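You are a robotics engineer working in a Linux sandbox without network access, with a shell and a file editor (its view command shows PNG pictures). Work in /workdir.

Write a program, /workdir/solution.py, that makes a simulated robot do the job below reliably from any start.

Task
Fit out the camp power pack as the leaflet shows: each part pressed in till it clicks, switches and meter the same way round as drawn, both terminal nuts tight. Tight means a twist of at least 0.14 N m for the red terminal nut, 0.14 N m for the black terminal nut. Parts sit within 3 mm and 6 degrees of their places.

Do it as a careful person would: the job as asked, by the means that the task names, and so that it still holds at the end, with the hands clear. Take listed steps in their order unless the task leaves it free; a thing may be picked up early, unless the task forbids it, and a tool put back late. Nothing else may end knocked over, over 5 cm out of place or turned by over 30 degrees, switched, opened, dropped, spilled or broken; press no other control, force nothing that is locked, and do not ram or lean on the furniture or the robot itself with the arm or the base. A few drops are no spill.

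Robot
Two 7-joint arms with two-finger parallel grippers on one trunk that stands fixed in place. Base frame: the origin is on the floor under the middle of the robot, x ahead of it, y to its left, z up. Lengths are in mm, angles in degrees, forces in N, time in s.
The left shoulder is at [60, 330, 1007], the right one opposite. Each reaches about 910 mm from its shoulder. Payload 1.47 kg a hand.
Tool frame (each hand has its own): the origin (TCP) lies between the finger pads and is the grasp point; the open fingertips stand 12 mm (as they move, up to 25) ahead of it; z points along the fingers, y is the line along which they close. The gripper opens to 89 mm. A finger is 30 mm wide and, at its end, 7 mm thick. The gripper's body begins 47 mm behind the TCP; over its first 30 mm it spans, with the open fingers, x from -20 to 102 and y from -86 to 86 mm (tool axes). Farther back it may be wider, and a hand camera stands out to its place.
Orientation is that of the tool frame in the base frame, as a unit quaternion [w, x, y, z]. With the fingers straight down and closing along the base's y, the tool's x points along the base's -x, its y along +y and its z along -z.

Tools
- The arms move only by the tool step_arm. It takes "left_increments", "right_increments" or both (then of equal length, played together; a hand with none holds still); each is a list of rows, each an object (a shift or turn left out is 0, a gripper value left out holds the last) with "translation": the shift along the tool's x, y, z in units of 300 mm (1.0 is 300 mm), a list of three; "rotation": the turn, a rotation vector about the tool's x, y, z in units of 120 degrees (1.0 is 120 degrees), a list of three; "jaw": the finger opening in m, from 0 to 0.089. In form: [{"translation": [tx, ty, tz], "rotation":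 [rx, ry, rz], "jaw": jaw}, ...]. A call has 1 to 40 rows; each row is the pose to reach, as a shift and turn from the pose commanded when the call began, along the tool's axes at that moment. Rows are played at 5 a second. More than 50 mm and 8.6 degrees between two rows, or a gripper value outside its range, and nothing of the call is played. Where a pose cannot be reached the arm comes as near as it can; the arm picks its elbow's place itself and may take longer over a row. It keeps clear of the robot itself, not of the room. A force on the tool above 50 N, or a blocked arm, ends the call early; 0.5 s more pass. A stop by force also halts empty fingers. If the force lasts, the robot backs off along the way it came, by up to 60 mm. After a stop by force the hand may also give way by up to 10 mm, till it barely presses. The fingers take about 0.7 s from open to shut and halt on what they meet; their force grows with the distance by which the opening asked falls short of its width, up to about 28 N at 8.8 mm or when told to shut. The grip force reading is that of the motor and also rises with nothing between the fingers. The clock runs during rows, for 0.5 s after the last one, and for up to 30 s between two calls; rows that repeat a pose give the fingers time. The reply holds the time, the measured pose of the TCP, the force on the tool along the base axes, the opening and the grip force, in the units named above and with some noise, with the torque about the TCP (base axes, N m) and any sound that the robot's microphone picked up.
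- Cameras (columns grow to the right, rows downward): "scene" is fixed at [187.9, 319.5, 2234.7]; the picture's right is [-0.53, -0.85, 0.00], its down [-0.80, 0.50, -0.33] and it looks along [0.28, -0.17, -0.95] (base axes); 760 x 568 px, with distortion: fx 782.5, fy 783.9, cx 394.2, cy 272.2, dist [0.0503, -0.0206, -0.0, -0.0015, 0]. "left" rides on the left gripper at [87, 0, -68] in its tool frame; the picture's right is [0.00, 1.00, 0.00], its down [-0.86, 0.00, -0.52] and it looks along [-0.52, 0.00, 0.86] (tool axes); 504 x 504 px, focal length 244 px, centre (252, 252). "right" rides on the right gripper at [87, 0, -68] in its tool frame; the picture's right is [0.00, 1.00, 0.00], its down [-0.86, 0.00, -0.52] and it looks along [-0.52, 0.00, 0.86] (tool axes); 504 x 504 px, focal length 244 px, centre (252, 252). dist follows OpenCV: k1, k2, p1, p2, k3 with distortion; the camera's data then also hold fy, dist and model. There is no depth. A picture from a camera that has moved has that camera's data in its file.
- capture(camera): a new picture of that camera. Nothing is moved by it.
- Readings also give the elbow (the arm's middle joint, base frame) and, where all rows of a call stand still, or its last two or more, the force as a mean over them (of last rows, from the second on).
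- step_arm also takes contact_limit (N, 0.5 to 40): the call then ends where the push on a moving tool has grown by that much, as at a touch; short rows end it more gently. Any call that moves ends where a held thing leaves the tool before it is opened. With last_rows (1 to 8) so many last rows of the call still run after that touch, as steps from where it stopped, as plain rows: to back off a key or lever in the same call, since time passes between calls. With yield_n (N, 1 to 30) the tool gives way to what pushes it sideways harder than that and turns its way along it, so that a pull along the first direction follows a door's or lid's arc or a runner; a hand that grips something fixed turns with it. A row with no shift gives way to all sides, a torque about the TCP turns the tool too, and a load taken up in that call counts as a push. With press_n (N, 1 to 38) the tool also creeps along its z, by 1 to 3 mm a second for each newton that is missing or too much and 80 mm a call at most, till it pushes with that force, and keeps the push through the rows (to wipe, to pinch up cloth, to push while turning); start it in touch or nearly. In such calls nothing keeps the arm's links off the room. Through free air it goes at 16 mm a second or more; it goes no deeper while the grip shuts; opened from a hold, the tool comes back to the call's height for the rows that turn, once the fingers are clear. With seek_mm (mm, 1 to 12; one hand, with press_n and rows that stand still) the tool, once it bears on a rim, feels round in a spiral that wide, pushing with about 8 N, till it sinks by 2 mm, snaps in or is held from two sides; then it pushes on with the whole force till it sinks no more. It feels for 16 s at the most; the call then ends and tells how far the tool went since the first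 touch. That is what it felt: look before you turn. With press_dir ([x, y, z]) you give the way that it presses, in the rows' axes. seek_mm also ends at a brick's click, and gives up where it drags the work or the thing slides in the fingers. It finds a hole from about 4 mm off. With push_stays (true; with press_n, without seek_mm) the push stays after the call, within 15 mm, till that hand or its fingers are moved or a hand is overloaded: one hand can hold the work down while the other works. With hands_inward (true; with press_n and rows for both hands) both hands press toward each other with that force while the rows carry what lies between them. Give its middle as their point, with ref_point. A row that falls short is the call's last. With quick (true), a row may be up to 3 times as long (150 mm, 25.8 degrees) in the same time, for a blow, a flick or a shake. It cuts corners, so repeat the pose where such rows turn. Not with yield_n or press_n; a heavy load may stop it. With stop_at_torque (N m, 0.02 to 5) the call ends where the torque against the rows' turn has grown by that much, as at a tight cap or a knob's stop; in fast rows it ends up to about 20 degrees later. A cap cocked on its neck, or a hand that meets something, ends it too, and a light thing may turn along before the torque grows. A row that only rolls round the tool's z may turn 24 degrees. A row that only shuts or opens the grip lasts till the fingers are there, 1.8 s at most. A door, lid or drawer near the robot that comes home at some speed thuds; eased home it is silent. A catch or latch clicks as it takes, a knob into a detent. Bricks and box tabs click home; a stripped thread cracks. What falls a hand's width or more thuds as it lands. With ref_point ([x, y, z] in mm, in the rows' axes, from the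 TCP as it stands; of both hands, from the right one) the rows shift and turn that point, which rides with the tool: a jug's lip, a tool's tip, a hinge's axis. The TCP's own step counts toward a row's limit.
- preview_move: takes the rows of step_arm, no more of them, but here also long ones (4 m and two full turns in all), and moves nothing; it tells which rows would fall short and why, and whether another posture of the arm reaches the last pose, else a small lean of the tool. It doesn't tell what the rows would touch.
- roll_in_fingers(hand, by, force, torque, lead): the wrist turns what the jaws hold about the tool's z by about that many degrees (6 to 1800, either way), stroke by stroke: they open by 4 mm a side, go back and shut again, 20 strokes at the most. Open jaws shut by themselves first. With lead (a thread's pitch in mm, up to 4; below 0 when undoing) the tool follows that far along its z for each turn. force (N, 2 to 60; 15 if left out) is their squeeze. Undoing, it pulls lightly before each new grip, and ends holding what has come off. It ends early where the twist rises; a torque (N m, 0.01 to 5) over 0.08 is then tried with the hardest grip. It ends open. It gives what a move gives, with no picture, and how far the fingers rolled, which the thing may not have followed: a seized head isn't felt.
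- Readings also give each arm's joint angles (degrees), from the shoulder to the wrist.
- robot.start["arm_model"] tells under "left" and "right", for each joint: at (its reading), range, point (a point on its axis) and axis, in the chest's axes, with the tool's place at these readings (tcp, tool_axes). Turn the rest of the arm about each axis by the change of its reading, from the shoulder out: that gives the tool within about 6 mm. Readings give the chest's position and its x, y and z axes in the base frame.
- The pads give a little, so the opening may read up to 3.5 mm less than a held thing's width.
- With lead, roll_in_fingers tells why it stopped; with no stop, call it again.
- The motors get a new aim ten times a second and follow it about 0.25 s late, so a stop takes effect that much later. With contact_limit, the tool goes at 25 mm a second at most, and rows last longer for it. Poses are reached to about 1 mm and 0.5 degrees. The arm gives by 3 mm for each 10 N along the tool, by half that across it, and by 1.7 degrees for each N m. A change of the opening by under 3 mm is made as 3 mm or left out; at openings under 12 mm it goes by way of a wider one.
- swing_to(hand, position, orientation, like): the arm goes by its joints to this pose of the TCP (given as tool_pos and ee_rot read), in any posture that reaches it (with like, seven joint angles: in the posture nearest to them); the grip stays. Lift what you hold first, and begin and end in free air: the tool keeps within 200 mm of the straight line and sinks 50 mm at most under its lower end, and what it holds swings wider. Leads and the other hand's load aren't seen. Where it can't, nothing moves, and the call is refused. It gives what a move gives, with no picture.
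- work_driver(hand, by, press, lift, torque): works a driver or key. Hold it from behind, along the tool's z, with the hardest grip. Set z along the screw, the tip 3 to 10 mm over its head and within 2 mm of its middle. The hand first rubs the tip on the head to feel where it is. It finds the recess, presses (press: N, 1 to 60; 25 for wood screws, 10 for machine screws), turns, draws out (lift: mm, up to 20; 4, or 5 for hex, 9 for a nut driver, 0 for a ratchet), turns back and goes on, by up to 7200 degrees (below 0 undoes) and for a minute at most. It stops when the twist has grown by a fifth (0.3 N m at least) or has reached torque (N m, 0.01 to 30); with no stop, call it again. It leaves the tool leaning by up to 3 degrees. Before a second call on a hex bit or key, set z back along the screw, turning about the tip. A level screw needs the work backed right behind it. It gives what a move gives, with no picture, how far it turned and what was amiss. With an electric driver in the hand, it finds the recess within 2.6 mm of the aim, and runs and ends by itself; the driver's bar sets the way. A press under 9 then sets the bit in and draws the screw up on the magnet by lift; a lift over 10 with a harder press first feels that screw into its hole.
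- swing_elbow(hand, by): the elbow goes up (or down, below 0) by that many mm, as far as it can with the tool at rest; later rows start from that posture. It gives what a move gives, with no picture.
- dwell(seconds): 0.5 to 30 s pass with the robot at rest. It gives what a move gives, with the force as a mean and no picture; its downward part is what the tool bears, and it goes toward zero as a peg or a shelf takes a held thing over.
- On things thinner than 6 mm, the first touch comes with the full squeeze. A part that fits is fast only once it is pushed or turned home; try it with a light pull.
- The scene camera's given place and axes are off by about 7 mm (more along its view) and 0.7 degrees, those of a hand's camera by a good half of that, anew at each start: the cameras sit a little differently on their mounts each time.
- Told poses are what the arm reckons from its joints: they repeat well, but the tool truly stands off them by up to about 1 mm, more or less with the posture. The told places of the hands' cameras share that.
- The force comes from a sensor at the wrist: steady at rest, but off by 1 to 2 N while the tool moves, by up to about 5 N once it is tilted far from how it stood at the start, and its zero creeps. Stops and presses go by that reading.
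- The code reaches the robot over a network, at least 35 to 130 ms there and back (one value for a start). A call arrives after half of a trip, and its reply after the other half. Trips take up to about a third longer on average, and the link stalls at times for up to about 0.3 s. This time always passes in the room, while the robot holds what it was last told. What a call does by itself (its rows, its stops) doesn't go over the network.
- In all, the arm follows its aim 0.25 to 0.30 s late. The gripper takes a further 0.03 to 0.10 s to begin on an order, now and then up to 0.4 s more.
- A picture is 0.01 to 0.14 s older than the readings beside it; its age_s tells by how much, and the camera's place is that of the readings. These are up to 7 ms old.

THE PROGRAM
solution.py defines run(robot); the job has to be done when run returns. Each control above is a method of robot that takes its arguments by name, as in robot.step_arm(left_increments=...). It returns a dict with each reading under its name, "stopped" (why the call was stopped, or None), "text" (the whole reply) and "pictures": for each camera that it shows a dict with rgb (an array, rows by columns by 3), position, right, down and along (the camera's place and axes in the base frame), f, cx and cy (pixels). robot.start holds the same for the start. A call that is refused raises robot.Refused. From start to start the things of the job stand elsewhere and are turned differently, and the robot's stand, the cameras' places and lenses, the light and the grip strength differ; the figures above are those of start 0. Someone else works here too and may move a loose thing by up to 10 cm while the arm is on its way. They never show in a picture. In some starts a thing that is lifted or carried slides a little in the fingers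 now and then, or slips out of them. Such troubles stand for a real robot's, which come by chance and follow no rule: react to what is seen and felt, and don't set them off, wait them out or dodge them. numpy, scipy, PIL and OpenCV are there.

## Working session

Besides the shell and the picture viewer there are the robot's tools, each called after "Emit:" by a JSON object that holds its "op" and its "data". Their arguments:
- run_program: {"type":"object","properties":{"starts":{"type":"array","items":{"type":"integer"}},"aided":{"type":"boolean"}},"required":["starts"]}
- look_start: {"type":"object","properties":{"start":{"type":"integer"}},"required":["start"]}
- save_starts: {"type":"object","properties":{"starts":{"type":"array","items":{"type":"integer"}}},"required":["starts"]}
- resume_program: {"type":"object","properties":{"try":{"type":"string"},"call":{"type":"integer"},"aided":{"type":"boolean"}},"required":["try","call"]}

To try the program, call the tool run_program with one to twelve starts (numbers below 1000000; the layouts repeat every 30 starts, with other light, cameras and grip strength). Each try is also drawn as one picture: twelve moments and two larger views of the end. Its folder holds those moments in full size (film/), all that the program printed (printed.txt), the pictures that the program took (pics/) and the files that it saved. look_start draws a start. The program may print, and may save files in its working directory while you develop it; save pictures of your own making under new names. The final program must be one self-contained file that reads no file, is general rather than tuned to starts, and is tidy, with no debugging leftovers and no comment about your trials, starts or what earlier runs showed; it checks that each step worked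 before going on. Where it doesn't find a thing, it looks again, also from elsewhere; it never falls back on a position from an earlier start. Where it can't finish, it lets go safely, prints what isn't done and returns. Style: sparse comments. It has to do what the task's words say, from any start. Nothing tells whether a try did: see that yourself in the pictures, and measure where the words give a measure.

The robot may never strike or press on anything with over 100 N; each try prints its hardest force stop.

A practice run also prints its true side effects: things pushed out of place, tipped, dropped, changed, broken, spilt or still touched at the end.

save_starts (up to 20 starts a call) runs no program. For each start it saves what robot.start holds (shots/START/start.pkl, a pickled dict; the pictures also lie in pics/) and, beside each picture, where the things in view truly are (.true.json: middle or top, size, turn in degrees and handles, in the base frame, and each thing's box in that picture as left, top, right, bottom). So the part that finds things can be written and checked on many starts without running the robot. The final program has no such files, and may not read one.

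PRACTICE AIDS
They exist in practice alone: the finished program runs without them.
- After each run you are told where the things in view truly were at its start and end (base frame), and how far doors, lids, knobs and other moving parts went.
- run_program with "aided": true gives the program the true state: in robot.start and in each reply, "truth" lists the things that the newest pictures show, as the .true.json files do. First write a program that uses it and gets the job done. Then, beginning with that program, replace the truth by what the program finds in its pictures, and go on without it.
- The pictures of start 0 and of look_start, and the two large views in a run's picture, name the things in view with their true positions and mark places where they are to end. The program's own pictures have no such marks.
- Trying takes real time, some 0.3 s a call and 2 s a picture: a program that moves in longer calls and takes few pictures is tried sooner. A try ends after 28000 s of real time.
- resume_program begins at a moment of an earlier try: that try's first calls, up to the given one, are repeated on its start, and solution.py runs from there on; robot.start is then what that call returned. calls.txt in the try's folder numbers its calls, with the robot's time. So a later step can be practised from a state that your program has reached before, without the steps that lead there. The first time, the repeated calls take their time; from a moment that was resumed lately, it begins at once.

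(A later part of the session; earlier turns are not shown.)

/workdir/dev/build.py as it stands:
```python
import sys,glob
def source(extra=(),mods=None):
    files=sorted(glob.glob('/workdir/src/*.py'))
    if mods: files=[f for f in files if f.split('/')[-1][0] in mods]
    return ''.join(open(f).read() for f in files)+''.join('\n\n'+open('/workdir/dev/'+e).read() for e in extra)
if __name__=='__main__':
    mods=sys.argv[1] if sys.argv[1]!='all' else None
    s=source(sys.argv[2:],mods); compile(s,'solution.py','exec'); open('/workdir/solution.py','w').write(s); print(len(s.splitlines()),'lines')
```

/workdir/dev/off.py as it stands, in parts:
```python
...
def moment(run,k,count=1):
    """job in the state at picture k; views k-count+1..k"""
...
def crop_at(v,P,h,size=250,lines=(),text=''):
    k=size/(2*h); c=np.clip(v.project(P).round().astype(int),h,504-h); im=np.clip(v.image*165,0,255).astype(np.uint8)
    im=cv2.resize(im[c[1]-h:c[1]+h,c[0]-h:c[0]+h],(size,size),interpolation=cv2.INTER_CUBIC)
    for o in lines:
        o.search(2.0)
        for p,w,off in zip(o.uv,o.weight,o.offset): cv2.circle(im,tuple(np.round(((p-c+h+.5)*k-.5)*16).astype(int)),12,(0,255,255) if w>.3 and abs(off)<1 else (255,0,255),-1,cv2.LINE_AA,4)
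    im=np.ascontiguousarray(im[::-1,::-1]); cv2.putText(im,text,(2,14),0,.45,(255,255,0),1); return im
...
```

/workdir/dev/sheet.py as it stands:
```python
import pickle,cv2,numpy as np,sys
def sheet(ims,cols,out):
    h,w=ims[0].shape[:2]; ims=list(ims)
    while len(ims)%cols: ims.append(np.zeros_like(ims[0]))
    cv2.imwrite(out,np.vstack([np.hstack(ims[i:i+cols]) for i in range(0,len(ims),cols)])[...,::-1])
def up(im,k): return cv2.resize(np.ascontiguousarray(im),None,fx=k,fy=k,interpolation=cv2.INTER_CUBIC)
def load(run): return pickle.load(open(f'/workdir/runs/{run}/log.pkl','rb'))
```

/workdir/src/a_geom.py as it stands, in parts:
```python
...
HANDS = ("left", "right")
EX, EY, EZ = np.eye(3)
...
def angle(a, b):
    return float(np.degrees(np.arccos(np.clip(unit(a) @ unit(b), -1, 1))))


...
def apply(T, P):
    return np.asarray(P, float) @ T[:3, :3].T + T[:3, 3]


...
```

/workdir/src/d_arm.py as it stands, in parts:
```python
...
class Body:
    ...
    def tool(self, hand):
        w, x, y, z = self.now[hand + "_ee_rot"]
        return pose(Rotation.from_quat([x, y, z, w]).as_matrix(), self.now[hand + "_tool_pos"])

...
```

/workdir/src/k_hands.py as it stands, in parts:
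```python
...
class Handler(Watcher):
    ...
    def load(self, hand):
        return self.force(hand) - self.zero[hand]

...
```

```bash
cd /workdir; cat src/d_arm.py; sed -n 1,175p src/i_plan.py
```

```text
# ---------------------------------------------------------------- the arms

LENS = pose(np.column_stack([EY, (-0.857, 0, -0.515), (-0.515, 0, 0.857)]), (87, 0, -68))
WIDE_OPEN = 88.0
JOINT_STIFFNESS = np.array([1500.0, 1500, 1000, 1000, 1000, 800, 800])


def other(hand):
    return HANDS[hand == "left"]


def tip(opening):
    """How far the fingertips stand ahead of the TCP."""
    return 12.0 + 55.0 * (np.sqrt(1 - ((opening / 2 - 8.2) / 55.0) ** 2) - 0.752)


@functools.lru_cache(maxsize=256)
def hand_blocks(opening, sweep=0.0):
    """The hand in its tool frame, drawn out backward by `sweep`; the pads and their backs come first."""
    h, t = opening / 2, tip(opening)
    finger = [((-15, h, t - 37), (15, h + 7, t)), ((-9, h + 7, t - 37), (9, h + 13.5, t - 9)),
              ((-14, h, t - 72), (14, h + 20, t - 37)), ((-8, h + 20, t - 100), (8, h + 34, t - 45)),
              ((-7, h + 34, t - 100), (7, min(h + 53, 87), t - 57))]
    body = [((-21, -53, -70), (29, 53, -47)), ((-28, -53, -95), (32, 53, -70)), ((-38, -54, -175), (38, 54, -95)),
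            ((-55, -17, -119), (-25, 17, -81)), ((72, -18, -99), (111, 18, -63)), ((36, -8, -127), (85, 8, -86)),
            ((-42, -42, -290), (42, 42, -175))]
    flip = np.array([1, -1, 1])
    out = np.array([block(lo * f, hi * f) for lo, hi in np.array(finger) for f in (1, flip)] + [block(*b) for b in body])
    out[:, 3:, 2] += (-sweep / 2, sweep / 2)
    return out


def beams(a, b, radius):
    """Blocks round the lines from points a to points b."""
    x = unit(b - a)
    y = unit(np.cross(x, (0.02, 0.03, 1.0)))
    half = np.full(a.shape, float(radius))
    half[:, 0] = np.linalg.norm(b - a, axis=1) / 2 + 0.8 * radius
    return np.stack([x, y, np.cross(x, y), (a + b) / 2, half], 1)


class Arm:
    """Kinematics of one arm, for many postures at once."""

    def __init__(self, model, chest):
        self.points, self.axes = np.array(model["point"]) + chest, unit(model["axis"])
        self.at, self.limits = np.array(model["at"]), np.array(model["range"]).T
        self.tool = pose(np.array(model["tool_axes"]).T, np.array(model["tcp"]) + chest)
        self.cross = np.cross(np.eye(3), self.axes[:, None])
        self.shoulder, self.sign = self.points[0], np.sign(self.axes[0, 2])

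    def forward(self, q):
        """Tool poses, and a point on each joint's axis with its direction."""
        turn = np.radians(q - self.at)[..., None, None]
        steps = np.tile(np.eye(4), (len(q), 7, 1, 1))
        steps[..., :3, :3] += np.sin(turn) * self.cross + (1 - np.cos(turn)) * (self.cross @ self.cross)
        steps[..., :3, 3] = self.points - np.einsum("njab,jb->nja", steps[..., :3, :3], self.points)
        for k in range(1, 7):
            steps[:, k] = steps[:, k - 1] @ steps[:, k]
        points = np.einsum("njab,jb->nja", steps[..., :3, :3], self.points) + steps[..., :3, 3]
        return steps[:, 6] @ self.tool, points, np.einsum("njab,jb->nja", steps[..., :3, :3], self.axes)

    def links(self, q):
        """Blocks round the wrist and the forearm."""
        T, points, _ = self.forward(q)
        wrist = points[:, 5]
        on_axis = T[:, :3, 3] + T[:, :3, 2] * ((wrist - T[:, :3, 3]) * T[:, :3, 2]).sum(1, keepdims=True)
        return np.stack([beams(on_axis, wrist, 46), beams(wrist, points[:, 3], 60)], 1)

    def give(self, q):
        """Shift and turn of the tool for each newton on it, along the base's axes."""
        T, points, axes = (a[0] for a in self.forward(q[None]))
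        J = np.c_[np.cross(axes, T[:3, 3] - points) / 1000, axes]
        joints = J.T @ (J[:, :3] / JOINT_STIFFNESS[:, None])
        wrist = T[:3, :3] @ np.diag([0.15, 0.15, 0.3]) @ T[:3, :3].T
        return np.vstack([joints[:3] * 1000 + wrist, np.degrees(joints[3:])])

    def seed(self, T):
        to = T[:, :3, 3] - 247 * T[:, :3, 2] - self.shoulder
        q = np.tile([0.0, 10, 0, 95, 0, 70, 0], (len(T), 1))
        q[:, 0] = self.sign * np.degrees(np.arctan2(to[:, 1], to[:, 0]))
        now, _, axes = self.forward(q)
        rest = Rotation.from_matrix(T[:, :3, :3] @ now[:, :3, :3].transpose(0, 2, 1)).as_quat()
        q[:, 6] = wrap(2 * np.degrees(np.arctan2((rest[:, :3] * axes[:, 6]).sum(1), rest[:, 3])))
        return q

    def solve(self, T, seed=None):
        """Postures for tool poses, and the strain of each (infinite where out of reach)."""
        T = np.asarray(T).reshape(-1, 4, 4)
        if not len(T):
            return np.zeros((0, 7)), np.zeros(0)
        q = self.seed(T) if seed is None else np.array(np.broadcast_to(seed, (len(T), 7)), float)
        for k in range(24):
            now, points, axes = self.forward(q)
            miss = np.c_[(T[:, :3, 3] - now[:, :3, 3]) / 300,
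                         Rotation.from_matrix(T[:, :3, :3] @ now[:, :3, :3].transpose(0, 2, 1)).as_rotvec()]
            J = np.concatenate([np.cross(axes, now[:, None, :3, 3] - points) / 300, axes], 2)
            ease = -np.radians(q) * (0, 0, 0.5, 0, 0.2, 0, 0) * (k < 16 and seed is None)
            square = J.transpose(0, 2, 1) @ J + 0.002 * np.eye(6)
            step = ease + (J @ np.linalg.solve(square, (miss - (ease[:, None] @ J)[:, 0])[..., None]))[..., 0]
            q += np.degrees(step) * np.minimum(1, 0.4 / (np.abs(step).max(1, keepdims=True) + 1e-9))
            q[:, 3] = np.maximum(q[:, 3], 27)
            if seed is None:
                q[:, 6] = wrap(q[:, 6])
        spare = np.minimum(q - self.limits[0], self.limits[1] - q).min(1)
        strain = (np.maximum(0, 25 - spare) / 12 + np.maximum(0, 62 - q[:, 3]) / 12
                  + np.maximum(0, 25 - q[:, 5]) / 15 + np.abs(q[:, 4]) / 90 + np.abs(q[:, 6]) / 400)
        reached = (np.linalg.norm(miss, axis=1) < 0.003) & (spare > 5) & (q[:, 3] > 32) & (np.abs(q[:, 0]) < 125)
        return q, np.where(reached, strain, np.inf)


class Body:
    """The robot and its latest readings."""

    def __init__(self, robot):
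        self.robot, self.now = robot, dict(robot.start)
        chest = np.array(robot.start["chest position"])
        self.arms = {h: Arm(robot.start["arm_model"][h], chest) for h in HANDS}
        self.cameras = {h: Camera() for h in HANDS}
        self.clicked = False

    def call(self, name, **arguments):
        reply = getattr(self.robot, name)(**arguments)
        self.now.update(reply)
        self.clicked |= bool(re.search(r"heard:.*(snap|click)", reply.get("text", "")))
        return reply

    def tool(self, hand):
        w, x, y, z = self.now[hand + "_ee_rot"]
        return pose(Rotation.from_quat([x, y, z, w]).as_matrix(), self.now[hand + "_tool_pos"])

    def joints(self, hand):
        return np.array(self.now[hand + "_joint angles"], float)

    def opening(self, hand):
        return float(self.now[hand + "_opening"])

    def force(self, hand):
        return np.array(self.now[hand + "_ft_force"], float)

    def blocks(self, hand):
        return np.concatenate([moved(hand_blocks(self.opening(hand)), self.tool(hand)),
                               self.arms[hand].links(self.joints(hand)[None])[0]])

    def play(self, hand, poses, jaw=None, hold=0, **options):
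        """Takes the tool through poses, one a row, counted from where it is now."""
        back = inv(self.tool(hand))
        grip = {} if jaw is None else {"jaw": float(np.clip(jaw, 0, WIDE_OPEN)) / 1000}
        rows = [dict(translation=((back @ T)[:3, 3] / 300).tolist(),
                     rotation=(turn_of((back @ T)[:3, :3]) / 120).tolist(), **grip) for T in poses]
        return self.call("step_arm", **{hand + "_increments": rows + rows[-1:] * hold}, **options)

    def line(self, hand, goal, speed=200.0, hold=0, **options):
        """Moves the tool straight to a pose."""
        start = self.tool(hand)
        distance, turn = gap(start, goal)
        count = int(np.clip(np.ceil(max(distance / speed * 5, turn / 8)), 1, 40 - hold))
        return self.play(hand, [blend(start, goal, k / count) for k in range(1, count + 1)], hold=hold, **options)

    def jaws(self, hand, opening):
        row = {"jaw": float(np.clip(opening, 0, WIDE_OPEN)) / 1000}
        return self.call("step_arm", **{hand + "_increments": [row, row]})

    def swing(self, hand, goal, q):
        x, y, z, w = Rotation.from_matrix(goal[:3, :3]).as_quat().tolist()
        return self.call("swing_to", hand=hand, position=goal[:3, 3].tolist(), orientation=[w, x, y, z],
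                         like=[float(a) for a in q])

    def view(self, hand, reply):
        in_sight = np.concatenate([self.blocks(hand)[:11], self.blocks(other(hand))])
        return View(reply["pictures"][hand], self.cameras[hand], self.tool(hand), in_sight)

    def picture(self, hand):
        self.call("dwell", seconds=0.5)
        return self.view(hand, self.call("capture", camera=hand))


# ---------------------------------------------------------------- planning

STAND_OFF = 75.0
PLAY = (14.0, 7.0)

# The cover, held near one end, serves as a stick to push things out from behind the pack.
STICK = Grasp(pose(tool_axes(180, 46), (70, 0, 14)) @ shift(z=-tip(42)), 42.0, 1.0)


def mouth(kind):
    """Height of a part's origin over the face where it first meets its place."""
    return {NUT: 17.0, COVER: 17.0}.get(kind, 0.0)


class Planner(Mover):
    """Chooses hands, grasps and the way from the table to a place on the pack."""

    def __init__(self, robot):
        super().__init__(robot)
        self.site, self.known, self.stick_hand = None, {}, None

    def aim_at(self, x, y):
        self.site, self.known, self.balked = shift(x, y), {}, {hand: [] for hand in HANDS}

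    def remembered(self, key, work):
            self.known[key] = work()

    def rate(self, hand, poses, openings, skip=None, margin=0.0, back=STAND_OFF):
        """Costs of tool poses that are come at along the fingers, and the postures that far back."""
        arm, poses = self.arms[hand], np.asarray(poses)
        q, cost = np.zeros((len(poses), 7)), np.full(len(poses), np.inf)
        k = np.flatnonzero(np.linalg.norm(poses[:, :3, 3] - 200 * poses[:, :3, 2] - arm.shoulder, axis=1) < 780)
        q[k], cost[k] = arm.solve(poses[k])
        k = np.flatnonzero(np.isfinite(cost))
        if len(k):
            links = arm.links(q[k])
            q[k], strain = arm.solve(poses[k] @ shift(z=-back), q[k])
            openings = np.broadcast_to(openings, len(poses))[k]
            hands = moved(np.array([hand_blocks(round(o, 1), back) for o in openings]), poses[k])
            tips = clearance(hands[:, :4], self.world.obstacles(skip, TABLE - 20), 15 + margin) - margin - 1
            rest = clearance(np.concatenate([hands[:, 4:], links], 1), self.world.obstacles(skip), 30 + margin) - margin - 3
            cost[k] = np.where((tips > 0) & (rest > 0), np.maximum(cost[k], strain) + 2 * np.exp(-np.abs(tips) / 2.5)
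                               + 2 * np.exp(-np.abs(rest) / 6), np.inf)
        for T in self.balked[hand]:
            alike = np.einsum("nij,ij->n", poses[:, :3, :3], T[:3, :3]) > 2.9
            cost += 3.0 * (alike & (np.linalg.norm((poses[:, :2, 3] - T[:2, 3]), axis=1) < 70))
        return q, cost

    def detour(self, hand, poses):
        """A cost for leaving the hand's present pose."""
        return np.array([min(3.0, d / 25 + a / 15) for d, a in (gap(self.tool(hand), T) for T in poses)])

    def seating(self, hand, kind, grasps, widths, short=0.0):
        """Postures, costs and strokes for fitting a part held in each of these ways, each way round."""
        seats = self.world.pack @ self.site @ shift(z=short - kind.sink) @ symmetries(kind)
        poses = np.array([seats @ G for G in grasps]).reshape(-1, 4, 4)
        q, cost = self.rate(hand, poses, np.repeat(widths, len(seats)) + 9, back=kind.sink + mouth(kind) + 15)
        q, cost = q.reshape(len(grasps), -1, 7), cost.reshape(len(grasps), -1)
        strokes = self.strokes(q, cost) if kind is NUT else np.full(cost.shape, np.inf)
        return q, cost + np.where(strokes >= 45, 150 / np.maximum(strokes, 1), np.inf), strokes

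    @staticmethod
    def strokes(q, cost):
        """How far the hand can turn clockwise from each way round."""
        free = (cost < cost.min(1, keepdims=True) + 2.0)
        free = free & np.roll(free, 1, 1) & (np.abs(q - np.roll(q, 1, 1)).max(2) < 30)
        return 15 * np.cumprod([np.roll(free, k, 1) for k in range(16)], 0).sum(0)

    def head_costs(self, hand, kind):
        """The cost of fitting a part with each head grasp."""
        grasps = head_grasps(kind)
        return self.remembered((hand, kind), lambda: [g.cost for g in grasps] + self.seating(
            hand, kind, [g.pose for g in grasps], [g.width for g in grasps])[1].min(1))

    def station(self, grasps, openings):
        """Where a part passes best between hands at these poses in its frame: cost, pose, postures."""
        a, b = (grasps[h][:3, 2] for h in HANDS)
        if not 30 < angle(a, b) < 165:
            return np.inf, None, None
        frame = np.column_stack([unit(np.cross(b - a, -a - b)), unit(b - a), unit(-a - b)]).T
        spots, drop = self.remembered("stations", self.stations)
        turns = [rot(EZ, yaw) @ rot(EY, pitch) @ frame for yaw in (0, 30, -30) for pitch in (0, -20)]
        X = np.array([pose(R, spot) for spot in spots for R in turns])
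        cost, q = np.repeat(drop, len(turns)), {}
        for hand in HANDS:
            k = np.flatnonzero(np.isfinite(cost))
            q[hand] = np.zeros((len(X), 7))
            q[hand][k], more = self.rate(hand, X[k] @ grasps[hand], openings[hand], margin=22)
            cost[k] += more
        for k in np.argsort(cost)[:10]:
            if np.isfinite(cost[k]):
                arms = {h: self.arms[h].links(q[h][k][None]) for h in HANDS}
                if clearance(arms["left"], arms["right"][0])[0] > 40:
                    return cost[k], X[k], {h: q[h][k] for h in HANDS}
        return np.inf, None, None

    def stations(self):
        """Spots for a handover, and a cost for the fall that a part could take from each."""
        spots = np.array(list(itertools.product(range(300, 620, 75), range(-280, 281, 80), (835, 885, 940))), float)
        spots = spots[(self.world.within(spots) > 70) & (clearance(
            np.array([[block(p - 30, p + 30)] for p in spots]), self.world.obstacles()) > 22)]
        over_pack = np.all(np.abs(apply(inv(self.world.pack), spots)[:, :2]) < (190, 130), axis=1)
        cost = (spots[:, 2] - 835) / 120 + 0.6 * over_pack + np.abs(spots[:, 1]) / 600
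        order = np.argsort(cost)
        order = np.r_[order[~over_pack[order]][:24], order[over_pack[order]][:8]]
        return spots[order], cost[order]

    def passing(self, giver, kind, grasp, width, stay=False):
        """The best way to hand over a part held at `grasp`: cost, the taker's grasp, pose, postures."""
        taker = other(giver)
        heads = [g.turned(S) for g in head_grasps(kind) for S in symmetries(kind)]
        cost = np.repeat(self.head_costs(taker, kind), kind.turns or 24)
        reaching = moved(np.array([hand_blocks(round(g.width + 12, 1), 40.0) for g in heads]),
                         np.array([g.pose for g in heads]))
        apart = clearance(reaching, moved(hand_blocks(round(width + 8, 1), 40.0), grasp), 15.0)
        cost = np.where(apart > 0.3, cost + 3 * np.exp(-np.abs(apart) / 3), np.inf)
        if stay:
            X = self.tool(giver) @ inv(grasp)
            poses = np.array([X @ g.pose for g in heads])
            here = cost + self.detour(taker, poses @ shift(z=-STAND_OFF))
            k = np.argmin(here)
            if here[k] < cost.min() + 2.5 and np.isfinite(self.arms[taker].solve(poses[k], self.joints(taker))[1][0]):
                return here[k], heads[k], X, None
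        best = (np.inf, None, None, None)
        for k in np.argsort(cost)[:5]:
            if cost[k] + 2 < best[0]:
                more, X, q = self.station({giver: grasp, taker: heads[k].pose},
                                          {giver: width + 8, taker: heads[k].width + 12})
                if cost[k] + more < best[0]:
                    best = (cost[k] + more, heads[k], X, q)
        return best

    def leads(self, hand, thing, every_way=True):
        """Grasps of a resting part that lead on to its place, each with a function for the cost of the rest."""
        kind = thing.kind
        if self.stick_hand:
            return [(STICK.turned(S), lambda: 1.0) for S in symmetries(kind) if hand == self.stick_hand]
        if thing.pose[2, 2] > 0.9:
            return [(g.turned(S), lambda cost=cost: cost) for g, cost in zip(head_grasps(kind), self.head_costs(hand, kind))
                    for S in symmetries(kind)[:None if every_way else 1] if np.isfinite(cost)]
        if not np.isfinite(self.head_costs(other(hand), kind).min()):
            return []
        return [(g, lambda g=g: g.cost + self.remembered((hand, g), lambda: self.passing(hand, kind, g.pose, g.width)[0]) / 2)
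                for g in table_grasps(kind, thing.rest, True)]

    def picks(self, hand, thing, grasps, stay):
        """For each grasp: the cost of taking the thing so, the opening to come with and the posture."""
        poses = np.array([thing.pose @ g.pose for g in grasps])
        widths = np.array([g.width for g in grasps])
        q, cost = self.rate(hand, np.repeat(poses, 2, 0), (widths[:, None] + PLAY).ravel())
        narrow = cost.reshape(-1, 2).argmin(1)
        k = 2 * np.arange(len(grasps)) + narrow
        eyes = (poses @ shift(z=-STAND_OFF) @ LENS)[:, :3, 3]
        slant = np.degrees(np.arccos(unit(eyes - thing.middle)[:, 2]))
        blind = first_hit(moved(PACK.blocks[:1], self.world.pack), thing.middle, eyes - thing.middle) < 1
        cost = cost[k] + ramp(slant, 35, 70) * 1.5 + 1.5 * blind
        if stay:
            cost = cost + (self.detour(hand, poses @ shift(z=-STAND_OFF)) if hand == stay else 3.0)
        return cost, widths + np.array(PLAY)[narrow], q[k]

    def direct_plan(self, thing, stay=None):
        """The best pick from which a part goes on to its place without being put down."""
        options = []
        for hand in HANDS:
            leads = self.leads(hand, thing)
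            if leads:
                costs, openings, q = self.picks(hand, thing, [g for g, _ in leads], stay)
                options += [(Plan(cost, thing, hand, g, opening, posture), then)
                            for cost, (g, then), opening, posture in zip(costs, leads, openings, q) if np.isfinite(cost)]
        best = Plan(np.inf)
        for plan, then in sorted(options, key=lambda option: option[0].cost + option[0].grasp.cost):
```

```bash
cd /workdir; cat dev/t_loc.py dev/off.py dev/mkheld.py dev/log.py dev/x_trace.py dev/ed.py; ls tries 2>/dev/null | tail -20; ls
```

```text
from off import *
def locate2(self, hand, view, sigma=(0.8, 0.2, 0.4, 0.2, 0.5, 0.3)):
    hold, tool = self.held[hand], self.tool(hand)
    thing, shape = hold.thing, hold.thing.kind.shape
    screens = np.concatenate([self.blocks(h)[:13] for h in HANDS] + [moved(PACK.blocks[:1], self.world.pack)])
    def outlines(T):
        return [ShadedOutline(view, shape, T, thing.colour, screens=screens)]
    T = refine(outlines, shape, tool @ hold.pose, np.add(sigma, (0, 0, 0, 0, 0, 3.0 * (thing.kind in (USB, METER)))), (5, 3.5, 2, 1.5), tool[:3,:3])
    return T,outlines(T)[0]
if __name__=='__main__':
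  ims=[]
  for a in sys.argv[1:]:
    n,k=a.split(':'); run=n if 'start' in n else f'027_start{n}'; m,vs=moment(run,int(k)); v=vs[0]; hand=[h for h in HANDS if m.held[h]][0]
    T,o=locate2(m,hand,v); kind=m.held[hand].thing.kind; mid=apply(T,kind.shape.middle)
    ims.append(crop_at(v,mid,int(min(250,1.5*kind.radius*v.f/np.linalg.norm(mid-v.eye))),300,[o],a+f' {o.support():.2f}'))
  sheet(ims,4,"/tmp/a.png")
from build import *; from geo import start, truth; import time, pickle, sys, glob
from sheet import sheet, up
exec(source())
np.set_printoptions(suppress=True,precision=2,linewidth=170)
def load_views(run,body=None):
    n=int(run.split('start')[1]); s=start(n%30)
    class R: start=s
    b=body or Mover(R); vs=[]
    for hand,pic,now in pickle.load(open(f'/workdir/runs/{run}/log.pkl','rb')):
        pic=dict(pic); pic['rgb']=cv2.imdecode(np.frombuffer(pic['rgb'],np.uint8),1); b.now.update(now)
        v=View(pic,b.cameras[hand],b.tool(hand),np.concatenate([b.blocks(hand)[:11],b.blocks(other(hand))])); v.hand=hand; v.now=now; vs.append(v)
    return b,vs
def overlay(v,items,k=2,crop=None):
    im=up(v.rgb,k).copy()
    for shape,T,paint in items:
        for p in Outline(v,shape,T,paint).uv: cv2.circle(im,tuple(np.round(((p+.5)*k-.5)*16).astype(int)),10,(0,255,255),-1,cv2.LINE_AA,4)
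    if crop is not None:
        c=np.clip(v.project(crop[0]).round().astype(int),crop[1],504-crop[1]); h=crop[1]
        im=im[(c[1]-h)*k:(c[1]+h)*k,(c[0]-h)*k:(c[0]+h)*k]
    return im
def lying(kind, xy, yaw, rest=0):
    T = kind.rests[rest]
    h = heading(T[:3, 2]) if abs(T[2, 2]) < 0.9 else 0
    return pose(rot(EZ, yaw - h), (*xy, TABLE)) @ T
def true_things(n):
    out=[]
    for t in truth(n%30):
        w=t['name'].split()
        kind,col={'fuse':(FUSE,w[0]),'module':(SWITCH,w[0]),'relay':(RELAY,'grey'),'meter':(METER,'white'),'outlet':(USB,'blue') if w[0]=='usb' else (LIGHTER,'black')}[w[-1]]
        out.append(Thing(kind,col,lying(kind,t['centre'][:2],t['yaw']+(180 if t['tilt']>45 else 0))))
    return out
def surveyed(run):
    import os
    b,vs=load_views(run); n=int(run.split('start')[1]); f=f'/tmp/cal_{run}.pkl'
    half=len(vs)//2
    if not os.path.exists(f):
        pack=pickle.load(open('/workdir/dev/packs.pkl','rb'))[n%30]; cal=vs[0:4]+vs[half:half+4]
        pack=calibrate([vs[0],vs[half]],pack,(6,4,3)); pack=calibrate(cal,pack,(10,7,5,3,2,1.5))
        pickle.dump((pack,{h:b.cameras[h].offset for h in HANDS}),open(f,'wb'))
    pack,off=pickle.load(open(f,'rb')); b.world.pack=pack
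    for h in HANDS:
        b.cameras[h].offset=off[h]; px=[]
        for v in vs:
            if v.hand==h:
                v.nudge=np.zeros(3); v.update()
                g=np.stack(np.meshgrid(np.arange(-560,560,10.),np.arange(-180,200,10.),-85.),-1).reshape(-1,3)
                uv=v.project(apply(pack,g)); uv=uv[v.inside(uv,4)].round().astype(int); hid=v.hidden|v.mask([apply(pack,PACK.points)],4)
                uv=uv[~hid[uv[:,1],uv[:,0]]]; px.append(v.rgb[uv[:,1],uv[:,0]])
        b.cameras[h].grey=np.median(np.vstack(px),0)
    for v in vs: v.update()
    return b,vs
def prepared(run):
    b,vs=surveyed(run); w=b.world; learn_grey(vs,w.pack); w.table,w.leaflet,_=find_table(vs,w.pack); return b,vs
def compare(things,n):
    errs=[]; bad=[]
    for t in true_things(n):
        c=[x for x in things if np.linalg.norm(x.middle[:2]-t.middle[:2])<15]
        if len(c)!=1 or c[0].kind is not t.kind or c[0].colour!=t.colour or abs(c[0].pose[2,2]-t.pose[2,2])>.2: bad.append((str(t),[str(x) for x in c],t.middle.round())); continue
        x=c[0]; d=x.middle[:2]-t.middle[:2]
        if t.kind.turns and t.pose[2,2]>.9: a=wrap((heading(x.pose[:3,0])-heading(t.pose[:3,0]))*t.kind.turns)/t.kind.turns
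        elif t.kind.turns: a=wrap(heading(x.pose[:3,2])-heading(t.pose[:3,2]))
        else: a=0
        errs.append((np.linalg.norm(d),abs(a),str(t)))
    return errs,bad
KINDS={k.name:k for k,_ in STOCK}
def load_world(n,w=None):
    d=pickle.load(open(f'/workdir/dev/worlds/{n%30}.pkl','rb')); things=[]
    for k,c,T,f in d['things']:
        t=Thing(KINDS[k],c,T); t.fit=f; things.append(t)
    if w is not None: w.pack,w.leaflet,w.table,w.things=d['pack'],d['leaflet'],d['table'],things
    return things
def crops(sights,t,count=3,size=200,text=None):
    out=[]
    for s in best_sights(sights,t.middle,30,count=count):
        v=s.view; h=int(np.clip(1.9*t.kind.radius*v.f/np.linalg.norm(t.middle-v.eye),16,200)); k=size/(2*h)
        c=np.clip(v.project(t.middle).round().astype(int),h,504-h); im=np.clip(s.image*170,0,255).astype(np.uint8); im[s.hidden]=im[s.hidden]*(.7,.7,1)
        im=cv2.resize(im[c[1]-h:c[1]+h,c[0]-h:c[0]+h],(size,size),interpolation=cv2.INTER_CUBIC)
        for p in Outline(v,t.kind.shape,t.pose,t.colour).uv: cv2.circle(im,tuple(np.round(((p-c+h+.5)*k-.5)*16).astype(int)),9,(0,255,255),-1,cv2.LINE_AA,4)
        cv2.putText(im,text or f'{t} {t.fit:.2f}',(2,14),0,.45,(255,255,0),1); out.append(im)
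    return out+[np.zeros((size,size,3),np.uint8)]*(count-len(out))
def restore(m,s):
    w=m.world; w.pack,w.leaflet,w.table=s['pack'],s['leaflet'],s['table']; m.site=s['site']
    def th(e):
        t=Thing(KINDS[e[0]],e[1],e[2]); t.fitted=e[3]; return t
    w.things=[th(e) for e in s['things']]
    m.held={h:(Hold(th(s['held'][h][0]),*s['held'][h][1:]) if h in s['held'] else None) for h in HANDS}
    for h in HANDS: m.cameras[h].offset,m.cameras[h].grey=s['cameras'][h]
_cache={}
def moment(run,k,count=1):
    """job in the state at picture k; views k-count+1..k"""
    if run not in _cache: _cache.clear(); _cache[run]=[pickle.load(open(f'/workdir/runs/{run}/{f}.pkl','rb')) for f in ('log','states')]
    L,S=_cache[run]; n=int(run.split('start')[1])
    class R: start=start(n%30)
    try: R.start={**R.start,**S['model']}
    except KeyError: pass
    m=Job(R); restore(m,S[k]); vs=[]
    for hand,pic,now in L[k-count+1:k+1]:
        pic=dict(pic); pic['rgb']=cv2.imdecode(np.frombuffer(pic['rgb'],np.uint8),1); m.now.update(now)
        v=m.view(hand,dict(pictures={hand:pic})); v.hand=hand; vs.append(v)
    return m,vs
def crop_at(v,P,h,size=250,lines=(),text=''):
    k=size/(2*h); c=np.clip(v.project(P).round().astype(int),h,504-h); im=np.clip(v.image*165,0,255).astype(np.uint8)
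    im=cv2.resize(im[c[1]-h:c[1]+h,c[0]-h:c[0]+h],(size,size),interpolation=cv2.INTER_CUBIC)
    for o in lines:
        o.search(2.0)
        for p,w,off in zip(o.uv,o.weight,o.offset): cv2.circle(im,tuple(np.round(((p-c+h+.5)*k-.5)*16).astype(int)),12,(0,255,255) if w>.3 and abs(off)<1 else (255,0,255),-1,cv2.LINE_AA,4)
    im=np.ascontiguousarray(im[::-1,::-1]); cv2.putText(im,text,(2,14),0,.45,(255,255,0),1); return im
def held_crop(m,v,hand,ground='table',text='',size=250):
    hold=m.held[hand]; T=m.tool(hand)@hold.pose; shape=hold.thing.kind.shape
    screens=np.concatenate([m.blocks(h)[:13] for h in HANDS]+[moved(PACK.blocks[:1],m.world.pack)])
    o=Outline(v,shape,T,hold.thing.colour,ground=ground,screens=screens); mid=apply(T,shape.middle)
    return crop_at(v,mid,int(min(250,1.5*hold.thing.kind.radius*v.f/np.linalg.norm(mid-v.eye))),size,[o],text+f' {o.support():.2f}')
# collects in-hand pictures: (run, idx, hand, role)
from off import *
import re
out=[]
for run in sys.argv[1:]:
    k=None; mode=None; n=0
    for l in open(f'/workdir/runs/{run}/trace.txt'):
        if l.startswith(('HAND_OVER','FIT','LAY_DOWN')): mode=l.split()[0]; n=0
        m_=re.search(r'picture #(\d+) (\w+)',l)
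        if m_: k=int(m_[1])
        if l.startswith('LOCATE'):
            m,vs=moment(run,k); v=vs[0]; hand=[h for h in HANDS if m.held[h]][0]; h=m.held[hand]
            out.append(dict(run=run,k=k,mode=mode,own=v.hand==hand,hand=hand,kind=h.thing.kind.name,colour=h.thing.colour))
pickle.dump(out,open('held.pkl','wb')); print(len(out))
import pickle, time
LOG = []
T0 = time.time()
_call = Body.call
TRACE = open("trace.txt", "w", buffering=1)
CALLS = [0]
np.set_printoptions(suppress=True, precision=2, linewidth=200)


def note(*a):
    print(*a, file=TRACE)


def _logged(self, name, **arguments):
    try:
        reply = _call(self, name, **arguments)
    except self.robot.Refused as e:
        note("REFUSED", name, e)
        raise
    CALLS[0] += 1
    if name == "capture":
        picture = dict(reply["pictures"][arguments["camera"]])
        picture["rgb"] = cv2.imencode(".png", picture["rgb"])[1].tobytes()
        LOG.append((arguments["camera"], picture, {k: v for k, v in self.now.items() if k not in ("pictures", "text")}))
        note(f"   {CALLS[0]} picture #{len(LOG) - 1} {arguments['camera']}")
    elif name != "dwell":
        hand = arguments.get("hand") or ("left" if "left_increments" in arguments else "right")
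        extra = {k: v for k, v in arguments.items() if not k.endswith("increments") and k not in ("hand", "camera", "position", "orientation", "like", "press_dir")}
        text = [l for l in reply.get("text", "").splitlines() if not l.startswith(("left", "right", "time_s", "chest", "truth", "stop"))]
        rest = {k: v for k, v in reply.items() if not k.startswith(("left_", "right_", "time_s", "chest", "truth", "text", "pictures", "stopped"))}
        note(f"   {CALLS[0]} [{self.now['time_s']:.0f}|{time.time() - T0:.0f}] {'' if name == 'step_arm' else name[:5]} {hand[0]} {extra or ''} p={self.now[hand + '_tool_pos']} f={self.now[hand + '_ft_force']} "
             f"o={self.now[hand + '_opening']}/{self.now[hand + '_gripper_force']} q={np.round(self.joints(hand)).astype(int).tolist()} {'TOUCH' if 'as much as was asked' in (reply['stopped'] or '') else reply['stopped'] or ''} {' | '.join(text)[:500]}")
    return reply


Body.call = _logged


def save_log():
    pickle.dump(LOG, open("log.pkl", "wb"))
    print("real time", round(time.time() - T0))
import traceback


def _wrap(cls, name, before=None, after=None):
    inner = getattr(cls, name)

    def outer(self, *a, **k):
        if before:
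            note(before(self, *a, **k))
        t0 = time.process_time()
        try:
            out = inner(self, *a, **k)
        except Trouble as e:
            note(f"TROUBLE in {name}: {e}")
            raise
        if after:
            note(after(self, out, *a, **k), f"({time.process_time() - t0:.1f}s)")
        return out
    setattr(cls, name, outer)


def _d(A, B):
    D = inv(A) @ B
    return f"{D[:3, 3].round(1)} {turn_of(D[:3, :3]).round(1)}"


STATES = {}


def _state(m):
    w = m.world
    th = lambda t: (t.kind.name, t.colour, t.pose.copy(), t.fitted)
    return dict(pack=w.pack, leaflet=w.leaflet, table=w.table, things=[th(t) for t in w.things], site=m.site,
                held={h: (th(x.thing), x.pose.copy(), x.width, x.rest) for h, x in m.held.items() if x},
                cameras={h: (c.offset.copy(), c.grey) for h, c in m.cameras.items()})


def _step(m, kind, colour, x, y):
    STATES[f"call{CALLS[0]}"] = _state(m)
    return f"STEP {[s[2:] for s in STEPS].index((x, y))} {colour} {kind.name} call {CALLS[0]} t={m.now['time_s']:.0f}"


def _pic(m, out, hand):
    STATES[len(LOG) - 1] = _state(m)
    return ""


_picture = Body.picture


def _picture2(self, hand):
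    out = _picture(self, hand)
    _pic(self, out, hand)
    return out


Body.picture = _picture2
_wrap(Job, "step", _step)
_wrap(Planner, "plan", None, lambda m, p, *a: f"PLAN {p.cost:.1f} {p.thing} {p.hand} " + (f"SLIDE {p.means} {p.thing.middle.round()} by {p.move.round()}" if isinstance(p, Slide) else f"at {p.thing.middle.round()} lean {angle(p.pose[:3, 2], -EZ):.0f} w{p.grasp.width:.0f} o{p.opening:.0f} snug={p.grasp.snug} to {None if p.target is None else p.target[:3, 3].round()}" if p.thing else ""))
_confirm = Watcher.confirm


def _confirm2(self, sights, thing, closely):
    before = thing.pose
    out = _confirm(self, sights, thing, closely)
    if closely or thing not in self.world.things or gap(before, thing.pose)[0] > 2.5:
        note(f"CONFIRM{'*' * closely} {thing} {out} {'' if thing in self.world.things else 'GONE'} fit {thing.fit:.2f} moved {(thing.pose - before)[:2, 3].round(1)} {gap(before, thing.pose)[1]:.1f}")
    return out


Watcher.confirm = _confirm2
_discover = discover


def discover(*a):
    out = _discover(*a)
    if out:
        note("DISCOVER", len(out), [f"{t} {t.middle[:2].round()} {t.fit:.2f}" for t in out] if len(out) < 6 else "")
    return out


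_locate = Watcher.locate


def _locate2(self, hand, *a, **k):
    before = self.held[hand].pose
    out = _locate(self, hand, *a, **k)
    D = self.held[hand].pose @ inv(before)
    middle = self.held[hand].thing.kind.shape.middle
    note(f"LOCATE {out:.2f} {(apply(self.held[hand].pose, middle) - apply(before, middle)).round(1)} {turn_of(D[:3, :3]).round(1)}")
    return out


Watcher.locate = _locate2
_wrap(Watcher, "take_stock", None, lambda m, o, *a: f"STOCK missing {[(k.name, c) for k, c in m.missing()]}")
_wrap(Watcher, "sight_pack", None, lambda m, o, *a: f"PACK {o[1]:.2f} {_d(m.world.pack, o[0])}")
_wrap(Fitter, "inspect", None, lambda m, o, *a: f"INSPECT fit {o[0]:.2f} proud {o[1]:.1f} clicked {m.clicked}")
_wrap(Fitter, "press", None, lambda m, o, hand, *a: f"PRESSED {m.clicked} {o:.0f}N " + (f"h={m.height(hand, m.world.pack @ m.site @ shift(z=-m.held[hand].thing.kind.sink)):.1f}" if m.held[hand] else ""))


def _seated(m, out, hand, seat):
    hold = m.held[hand]
    D = inv(m.tool(hand)) @ seat
    STATES[f"true{len(LOG) - 1}"] = (D, m.clicked)
    return f"SEATED {m.clicked} err {(D - hold.pose)[:3, 3].round(1)} {turn_of(D[:3, :3] @ hold.pose[:3, :3].T).round(1)} F={m.load(hand)[2]:.0f}"


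_wrap(Fitter, "press_in", None, _seated)
_wrap(Fitter, "seek", None, lambda m, o, *a: f"SEEK {o}")
_wrap(Fitter, "twist", None, lambda m, o, *a: f"     twist {o:.2f}")
for _cls, _n in ((Handler, "hand_over"), (Handler, "lay_down"), (Handler, "set_aside"), (Fitter, "fit"), (Fitter, "push_home"), (Job, "recover"), (Watcher, "look_at"), (Handler, "take"), (Handler, "slide"), (Handler, "close_in")):
    _wrap(_cls, _n, lambda *a, _n=_n, **k: _n.upper())
_run = run
_job_step = Job.step


def _go_on(self, *a):
    try:
        _job_step(self, *a)
    except Exception as e:
        note("GAVE UP", traceback.format_exc())
        print("GAVE UP", a[1], a[0].name, repr(e))
        self.stick_hand = None
        try:
            self.recover()
        except Exception:
            note(traceback.format_exc())
        GIVEN.append(1)
        if len(GIVEN) > 2:
            raise Trouble("too many")


GIVEN = []
Job.step = _go_on


def run(robot):
    STATES["model"] = {k: robot.start[k] for k in ("arm_model", "chest position")}
    try:
        _run(robot)
    except Exception:
        note(traceback.format_exc())
        print(traceback.format_exc()[-600:])
    finally:
        pickle.dump(STATES, open("states.pkl", "wb"))
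        save_log()
def sub(f,a,b,n=1):
    f='/workdir/src/'+f if '/' not in f else f
    s=open(f).read(); assert s.count(a)==n,(f,a,s.count(a)); open(f,'w').write(s.replace(a,b))
def between(f,a,b,new):
    f='/workdir/src/'+f
    s=open(f).read(); i=s.index(a); j=s.index(b,i+1) if b else len(s); open(f,'w').write(s[:i]+new+s[j:])
dev
pics
runs
shots
solution.py
src
start0
```

```bash
cd /workdir/dev; export OMP_NUM_THREADS=1 OPENBLAS_NUM_THREADS=1; cat > t_tmp.py <<'E'
from off import *
H=pickle.load(open('held.pkl','rb'))
import collections
print(collections.Counter((h['mode'],h['own'],h['kind']) for h in H))
print(collections.Counter(h['run'] for h in H))
ims=[]
sel=[('027_start7',86),('027_start28',101),('027_start21',63)]
for kind,n in (('fuse',2),('switch',3),('relay',2),('volt meter',1),('lighter outlet',1)):
    c=[h for h in H if h['kind']==kind and h['mode']=='FIT']
    sel+=[(h['run'],h['k']) for h in c[::max(1,len(c)//n)][:n]]
for run,k in sel:
    m,vs=moment(run,k); v=vs[0]; hand=[h for h in HANDS if m.held[h]][0]; hold=m.held[hand]
    mid=apply(m.tool(hand)@hold.pose,hold.thing.kind.shape.middle)
    ims.append(crop_at(v,mid,70,300,[],f'{run[9:]}:{k} lean{angle(m.tool(hand)[:3,2],-EZ):.0f}'))
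sheet(ims,4,'/tmp/a.png')
E
python t_tmp.py
```

```text
Counter({('HAND_OVER', True, 'fuse'): 45, ('HAND_OVER', False, 'fuse'): 45, ('FIT', True, 'fuse'): 44, ('HAND_OVER', True, 'switch'): 28, ('HAND_OVER', False, 'switch'): 28, ('FIT', True, 'switch'): 28, ('LAY_DOWN', True, 'fuse'): 19, ('FIT', True, 'nut'): 14, ('FIT', True, 'lighter outlet'): 14, ('HAND_OVER', True, 'relay'): 14, ('HAND_OVER', False, 'relay'): 14, ('FIT', True, 'relay'): 14, ('LAY_DOWN', True, 'cover'): 14, ('LAY_DOWN', True, 'switch'): 13, ('FIT', True, 'USB outlet'): 7, ('FIT', True, 'volt meter'): 7, ('FIT', True, 'cover'): 7, ('HAND_OVER', True, 'key'): 7, ('HAND_OVER', False, 'key'): 7, ('FIT', True, 'key'): 7, ('LAY_DOWN', True, 'lighter outlet'): 2, ('LAY_DOWN', True, 'relay'): 2, ('LAY_DOWN', True, 'USB outlet'): 2, ('LAY_DOWN', True, 'key'): 1})
Counter({'027_start15': 63, '027_start13': 59, '027_start21': 53, '027_start28': 53, '027_start7': 52, '027_start12': 52, '027_start2': 51})
```

View /tmp/a.png

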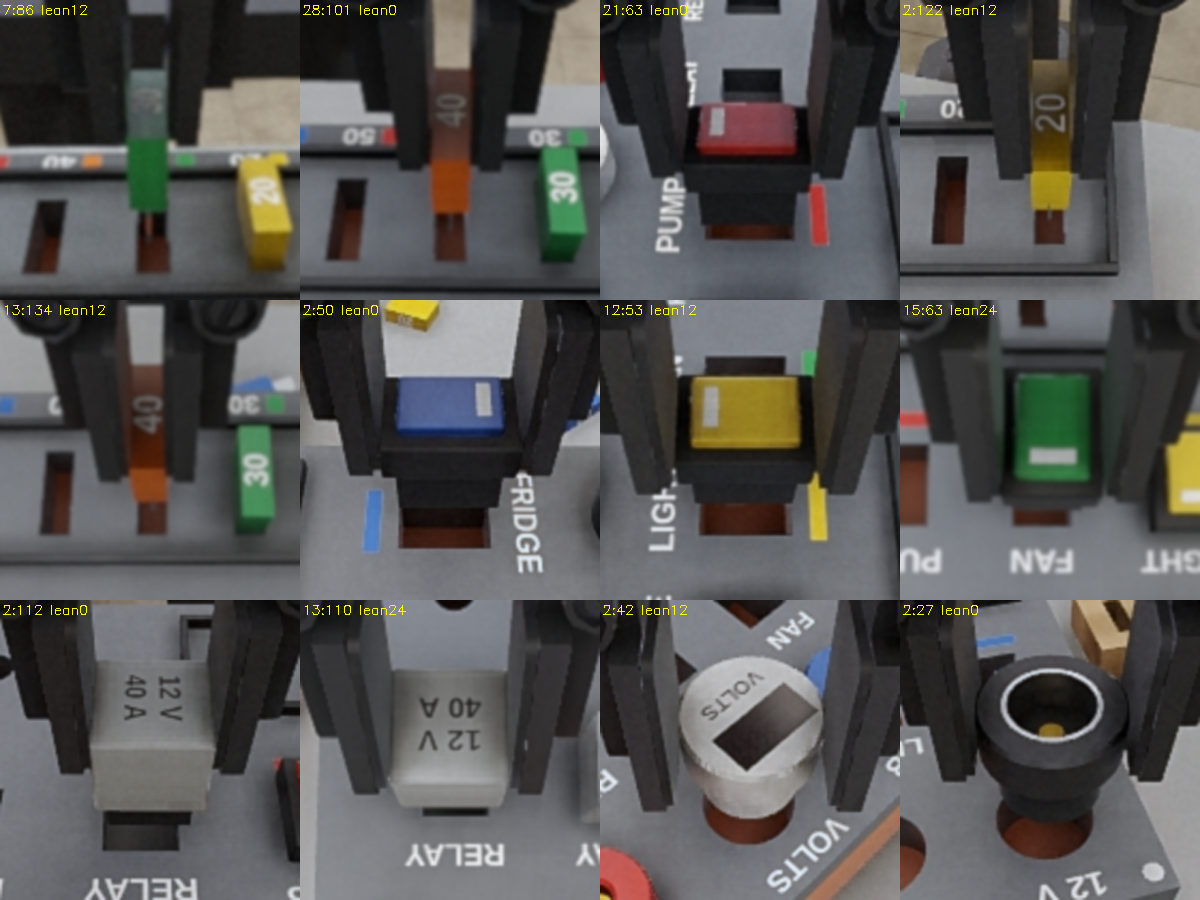

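```bash
cd /workdir; sed -n 1,257p src/a_geom.py | grep -n "" | sed -n 60,200p | cut -d: -f2-; sed -n 1,60p src/f_grasp.py
```

```text
    T = np.eye(4)
    if R is not None:
        T[:3, :3] = R
    T[:3, 3] = p
    return T


def shift(x=0.0, y=0.0, z=0.0):
    return pose(None, (x, y, z))


def inv(T):
    return pose(T[:3, :3].T, -T[:3, :3].T @ T[:3, 3])


def apply(T, P):
    return np.asarray(P, float) @ T[:3, :3].T + T[:3, 3]


def gap(A, B):
    """Distance and angle between two poses."""
    cos = (np.trace(A[:3, :3].T @ B[:3, :3]) - 1) / 2
    return float(np.linalg.norm(A[:3, 3] - B[:3, 3])), float(np.degrees(np.arccos(np.clip(cos, -1, 1))))


def blend(A, B, t):
    w = turn_of(A[:3, :3].T @ B[:3, :3])
    return pose(A[:3, :3] @ rotvec(np.radians(w) * t), A[:3, 3] + (B[:3, 3] - A[:3, 3]) * t)


def tool_axes(side, tilt=0.0):
    """Fingers down, the camera toward the heading `side`; a positive tilt raises the camera."""
    return rot(EZ, side) @ np.diag([1.0, -1.0, -1.0]) @ rot(EY, tilt)


def corners(lo, hi):
    return np.array(list(itertools.product(*zip(lo, hi))), float)


# A block is a 5 x 3 array: three axes, the centre and the half sizes.

def block(lo, hi, grow=0.0):
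    lo, hi = np.asarray(lo, float), np.asarray(hi, float)
    return np.vstack([np.eye(3), (lo + hi) / 2, np.abs(hi - lo) / 2 + grow])


def moved(blocks, T):
    """Blocks (K, 5, 3) at one pose or at each of N poses."""
    T = np.asarray(T)[..., None, :, :]
    out = blocks @ np.swapaxes(T[..., :3, :3], -1, -2)
    out[..., 3, :] += T[..., :3, 3]
    out[..., 4, :] = blocks[..., 4, :]
    return out


def block_corners(blocks):
    signs = corners(-np.ones(3), np.ones(3))
    return blocks[..., None, 3, :] + (signs * blocks[..., None, 4, :]) @ blocks[..., :3, :]


def lowest(blocks, R):
    """The middle of the lowest corners of blocks that are turned by R."""
    P = block_corners(blocks).reshape(-1, 3) @ R.T
    low = P[P[:, 2] < P[:, 2].min() + 1.5]
    return np.array([*low[:, :2].mean(0), low[:, 2].min()])


def first_hit(blocks, origin, directions):
    """Ray parameter at which each ray first enters one of the blocks."""
    start = np.einsum("kij,kj->ki", blocks[:, :3], origin - blocks[:, 3])
    slope = np.einsum("kij,nj->nki", blocks[:, :3], directions) + 1e-9
    ends = np.array([(sign * blocks[:, 4] - start) / slope for sign in (1, -1)])
    first, last = ends.min(0).max(2), ends.max(0).min(2)
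    return np.where((first < last) & (first > 0), first, np.inf).min(1)


def clearance(groups, obstacles, far=60.0):
    """Lower bound of the distance from each group of blocks (N, K, 5, 3) to the obstacles."""
    out = np.full(len(groups), far)
    radius = np.linalg.norm(groups[:, :, 4], axis=-1)
    local = np.einsum("mij,nkmj->nkmi", obstacles[:, :3], groups[:, :, None, 3] - obstacles[:, 3])
    outside = np.linalg.norm(np.maximum(np.abs(local) - obstacles[:, 4], 0), axis=-1)
    n, k, m = np.nonzero(outside - radius[..., None] < far)
    a, b = groups[n, k], obstacles[m]
    R = a[:, :3] @ b[:, :3].transpose(0, 2, 1)
    size, ha, hb = np.abs(R), a[:, 4, :, None], b[:, None, 4]
    t = a[:, :3] @ (b[:, 3] - a[:, 3])[..., None]
    by_a = np.abs(t) - ha - (size * hb).sum(2, keepdims=True)
    by_b = np.abs((t * R).sum(1, keepdims=True)) - hb - (size * ha).sum(1, keepdims=True)
    i, j = [1, 2, 0], [2, 0, 1]
    by_edges = (np.abs(t[:, j] * R[:, i] - t[:, i] * R[:, j]) - ha[:, i] * size[:, j] - ha[:, j] * size[:, i]
                - hb[..., i] * size[..., j] - hb[..., j] * size[..., i])
    by_edges = np.where(size < 0.999, by_edges / np.sqrt(np.maximum(1 - R ** 2, 1e-6)), -np.inf)
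    np.minimum.at(out, n, np.maximum(np.maximum(by_a.max((1, 2)), by_b.max((1, 2))), by_edges.max((1, 2))))
    return out


# ---------------------------------------------------------------- shapes

class Solid:
    """A convex solid lofted through rings of points; a single ring is a flat mark."""

    def __init__(self, rings, colour, smooth=False):
        rings = np.asarray(rings, float)
        self.colour, self.flat, self.round = colour, len(rings) == 1, smooth
        if self.flat:
            rings = np.array([rings[0], rings[0] + 0.04 * EZ])
        self.points = rings.reshape(-1, 3)
        count, n = rings.shape[:2]
        after = np.roll(rings, -1, 1)
        sides = unit(np.cross(after[:-1] - rings[:-1], rings[1:] - rings[:-1]))
        normals = np.vstack([sides.reshape(-1, 3), -EZ, EZ])
        anchors = np.vstack([rings[:-1].reshape(-1, 3), rings[0, 0], rings[-1, 0]])
        self.planes = np.c_[normals, (normals * anchors).sum(1)]
        bands = np.concatenate([np.tile(-EZ, (1, n, 1)), sides, np.tile(EZ, (1, n, 1))])
        edges = []
        for k in range(1 if self.flat else 0, count):
            outer = np.tile(-EZ, (n, 1)) if self.flat else bands[k]
            sharp = np.full(n, float(k in (0, count - 1) or not smooth))
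            edges.append(np.c_[rings[k], after[k], outer, bands[k + 1], sharp])
        for k in range(0 if self.flat else count - 1):
            sharp = np.full(n, float(not smooth))
            edges.append(np.c_[rings[k], rings[k + 1], sides[k], np.roll(sides[k], 1, 0), sharp])
        self.edges = np.vstack(edges)
        self.lo, self.hi = self.points.min(0), self.points.max(0)

    def blocks(self):
        whole = block(self.lo, self.hi)
        if not self.round:
            return whole[None]
        return np.array([np.vstack([rot(EZ, turn), whole[3], whole[4] * (1, 0.4, 1)]) for turn in (0, 45, 90, 135)])

    def tint(self, paint):
        return paint if self.colour == "paint" else self.colour

    def entry(self, origin, directions):
        """Ray parameter at which each ray enters the solid, infinite where it misses."""
        out = np.full(len(directions), np.inf)
        to = (self.lo + self.hi) / 2 - origin
        near = to @ to - (unit(directions) @ to) ** 2 <= np.sum((self.hi - self.lo) ** 2) / 4
        if near.any():


# ---------------------------------------------------------------- grasps

class Grasp:
    """A tool pose in a part's frame and the width held; snug if the pads lie flat on the part."""

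    def __init__(self, T, width, cost, snug=True):
        self.pose, self.width, self.cost, self.snug = T, width, cost, snug

    def turned(self, S):
        return Grasp(S @ self.pose, self.width, self.cost, self.snug)


def effort(area, lean):
    return 60.0 / area + (lean / 22.0) ** 2


def bite(solid, closing, approach, walls, lean):
    """Places the pads over as much of a solid as the walls (normal, least height) allow."""
    R = np.column_stack([np.cross(closing, approach), closing, approach])
    centre, half = (solid.lo + solid.hi) / 2, (solid.hi - solid.lo) / 2
    endways = abs(closing[2]) > 0.9
    width = 2 * half[0] if solid.round and not endways else 2 * float(np.abs(closing) @ half)
    if width > 60:
        return None
    first, second = (EX, EY) if endways else (EZ, np.cross(EZ, closing))
    line = solid.round and not endways
    spans = [min(float(np.abs(axis) @ half), 16) for axis in (first, second * (not line))]
    a, b = np.meshgrid(*[(np.arange(12) - 5.5) / 6 * s for s in spans])
    face = (np.outer(a, first) + np.outer(b, second)) @ R
    inset = 3.0 * line * np.abs(second @ R)
    dx, dz = np.arange(-27, 27.1, 0.5), np.arange(-14, 27, 0.5)
    in_x = np.clip(15.5 - inset[0] - np.abs(face[:, 0] - dx[:, None]), 0, 1)
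    in_z = np.clip(19.0 - inset[2] - np.abs(face[:, 2] - dz[:, None] + 18.5), 0, 1)
    area = in_x @ in_z.T / len(face) * 4 * spans[0] * (spans[1] or 8)
    pads = corners((-15, -width / 2 - 12, -37), (15, width / 2 + 12, 0)) @ R.T + centre
    for normal, least in walls:
        along = normal @ R
        area = area * ((pads @ normal).min() + along[0] * dx[:, None] + along[2] * dz >= least)
    i, j = np.unravel_index(np.argmax(area * (1 - 0.002 * np.abs(dx)[:, None] - 0.001 * np.abs(dz))), area.shape)
    if area[i, j] < 36:
        return None
    return Grasp(pose(R, centre + R @ (dx[i], 0, dz[j] - tip(width))), width, effort(area[i, j], lean) + 1.5 * endways)


def symmetries(kind):
    count = kind.turns or 24
    return np.array([pose(rot(EZ, 360 * k / count)) for k in range(count)])


@functools.lru_cache(maxsize=None)
def head_grasps(kind):
    """Grasps from above with which a part can be pressed in; one of each symmetric set."""
    solid = kind.shape.solids[kind.head[0]]
    out = []
    for turn in np.arange(0, 360 / (kind.turns or 24), 15 if solid.round else 90):
        closing = rot(EZ, turn) @ EY
        for lean in (0, 6, -6, 12, -12, 18, -18, 24, -24):
            out.append(bite(solid, closing, rot(closing, lean) @ -EZ, [(EZ, kind.head[1])], lean))
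```

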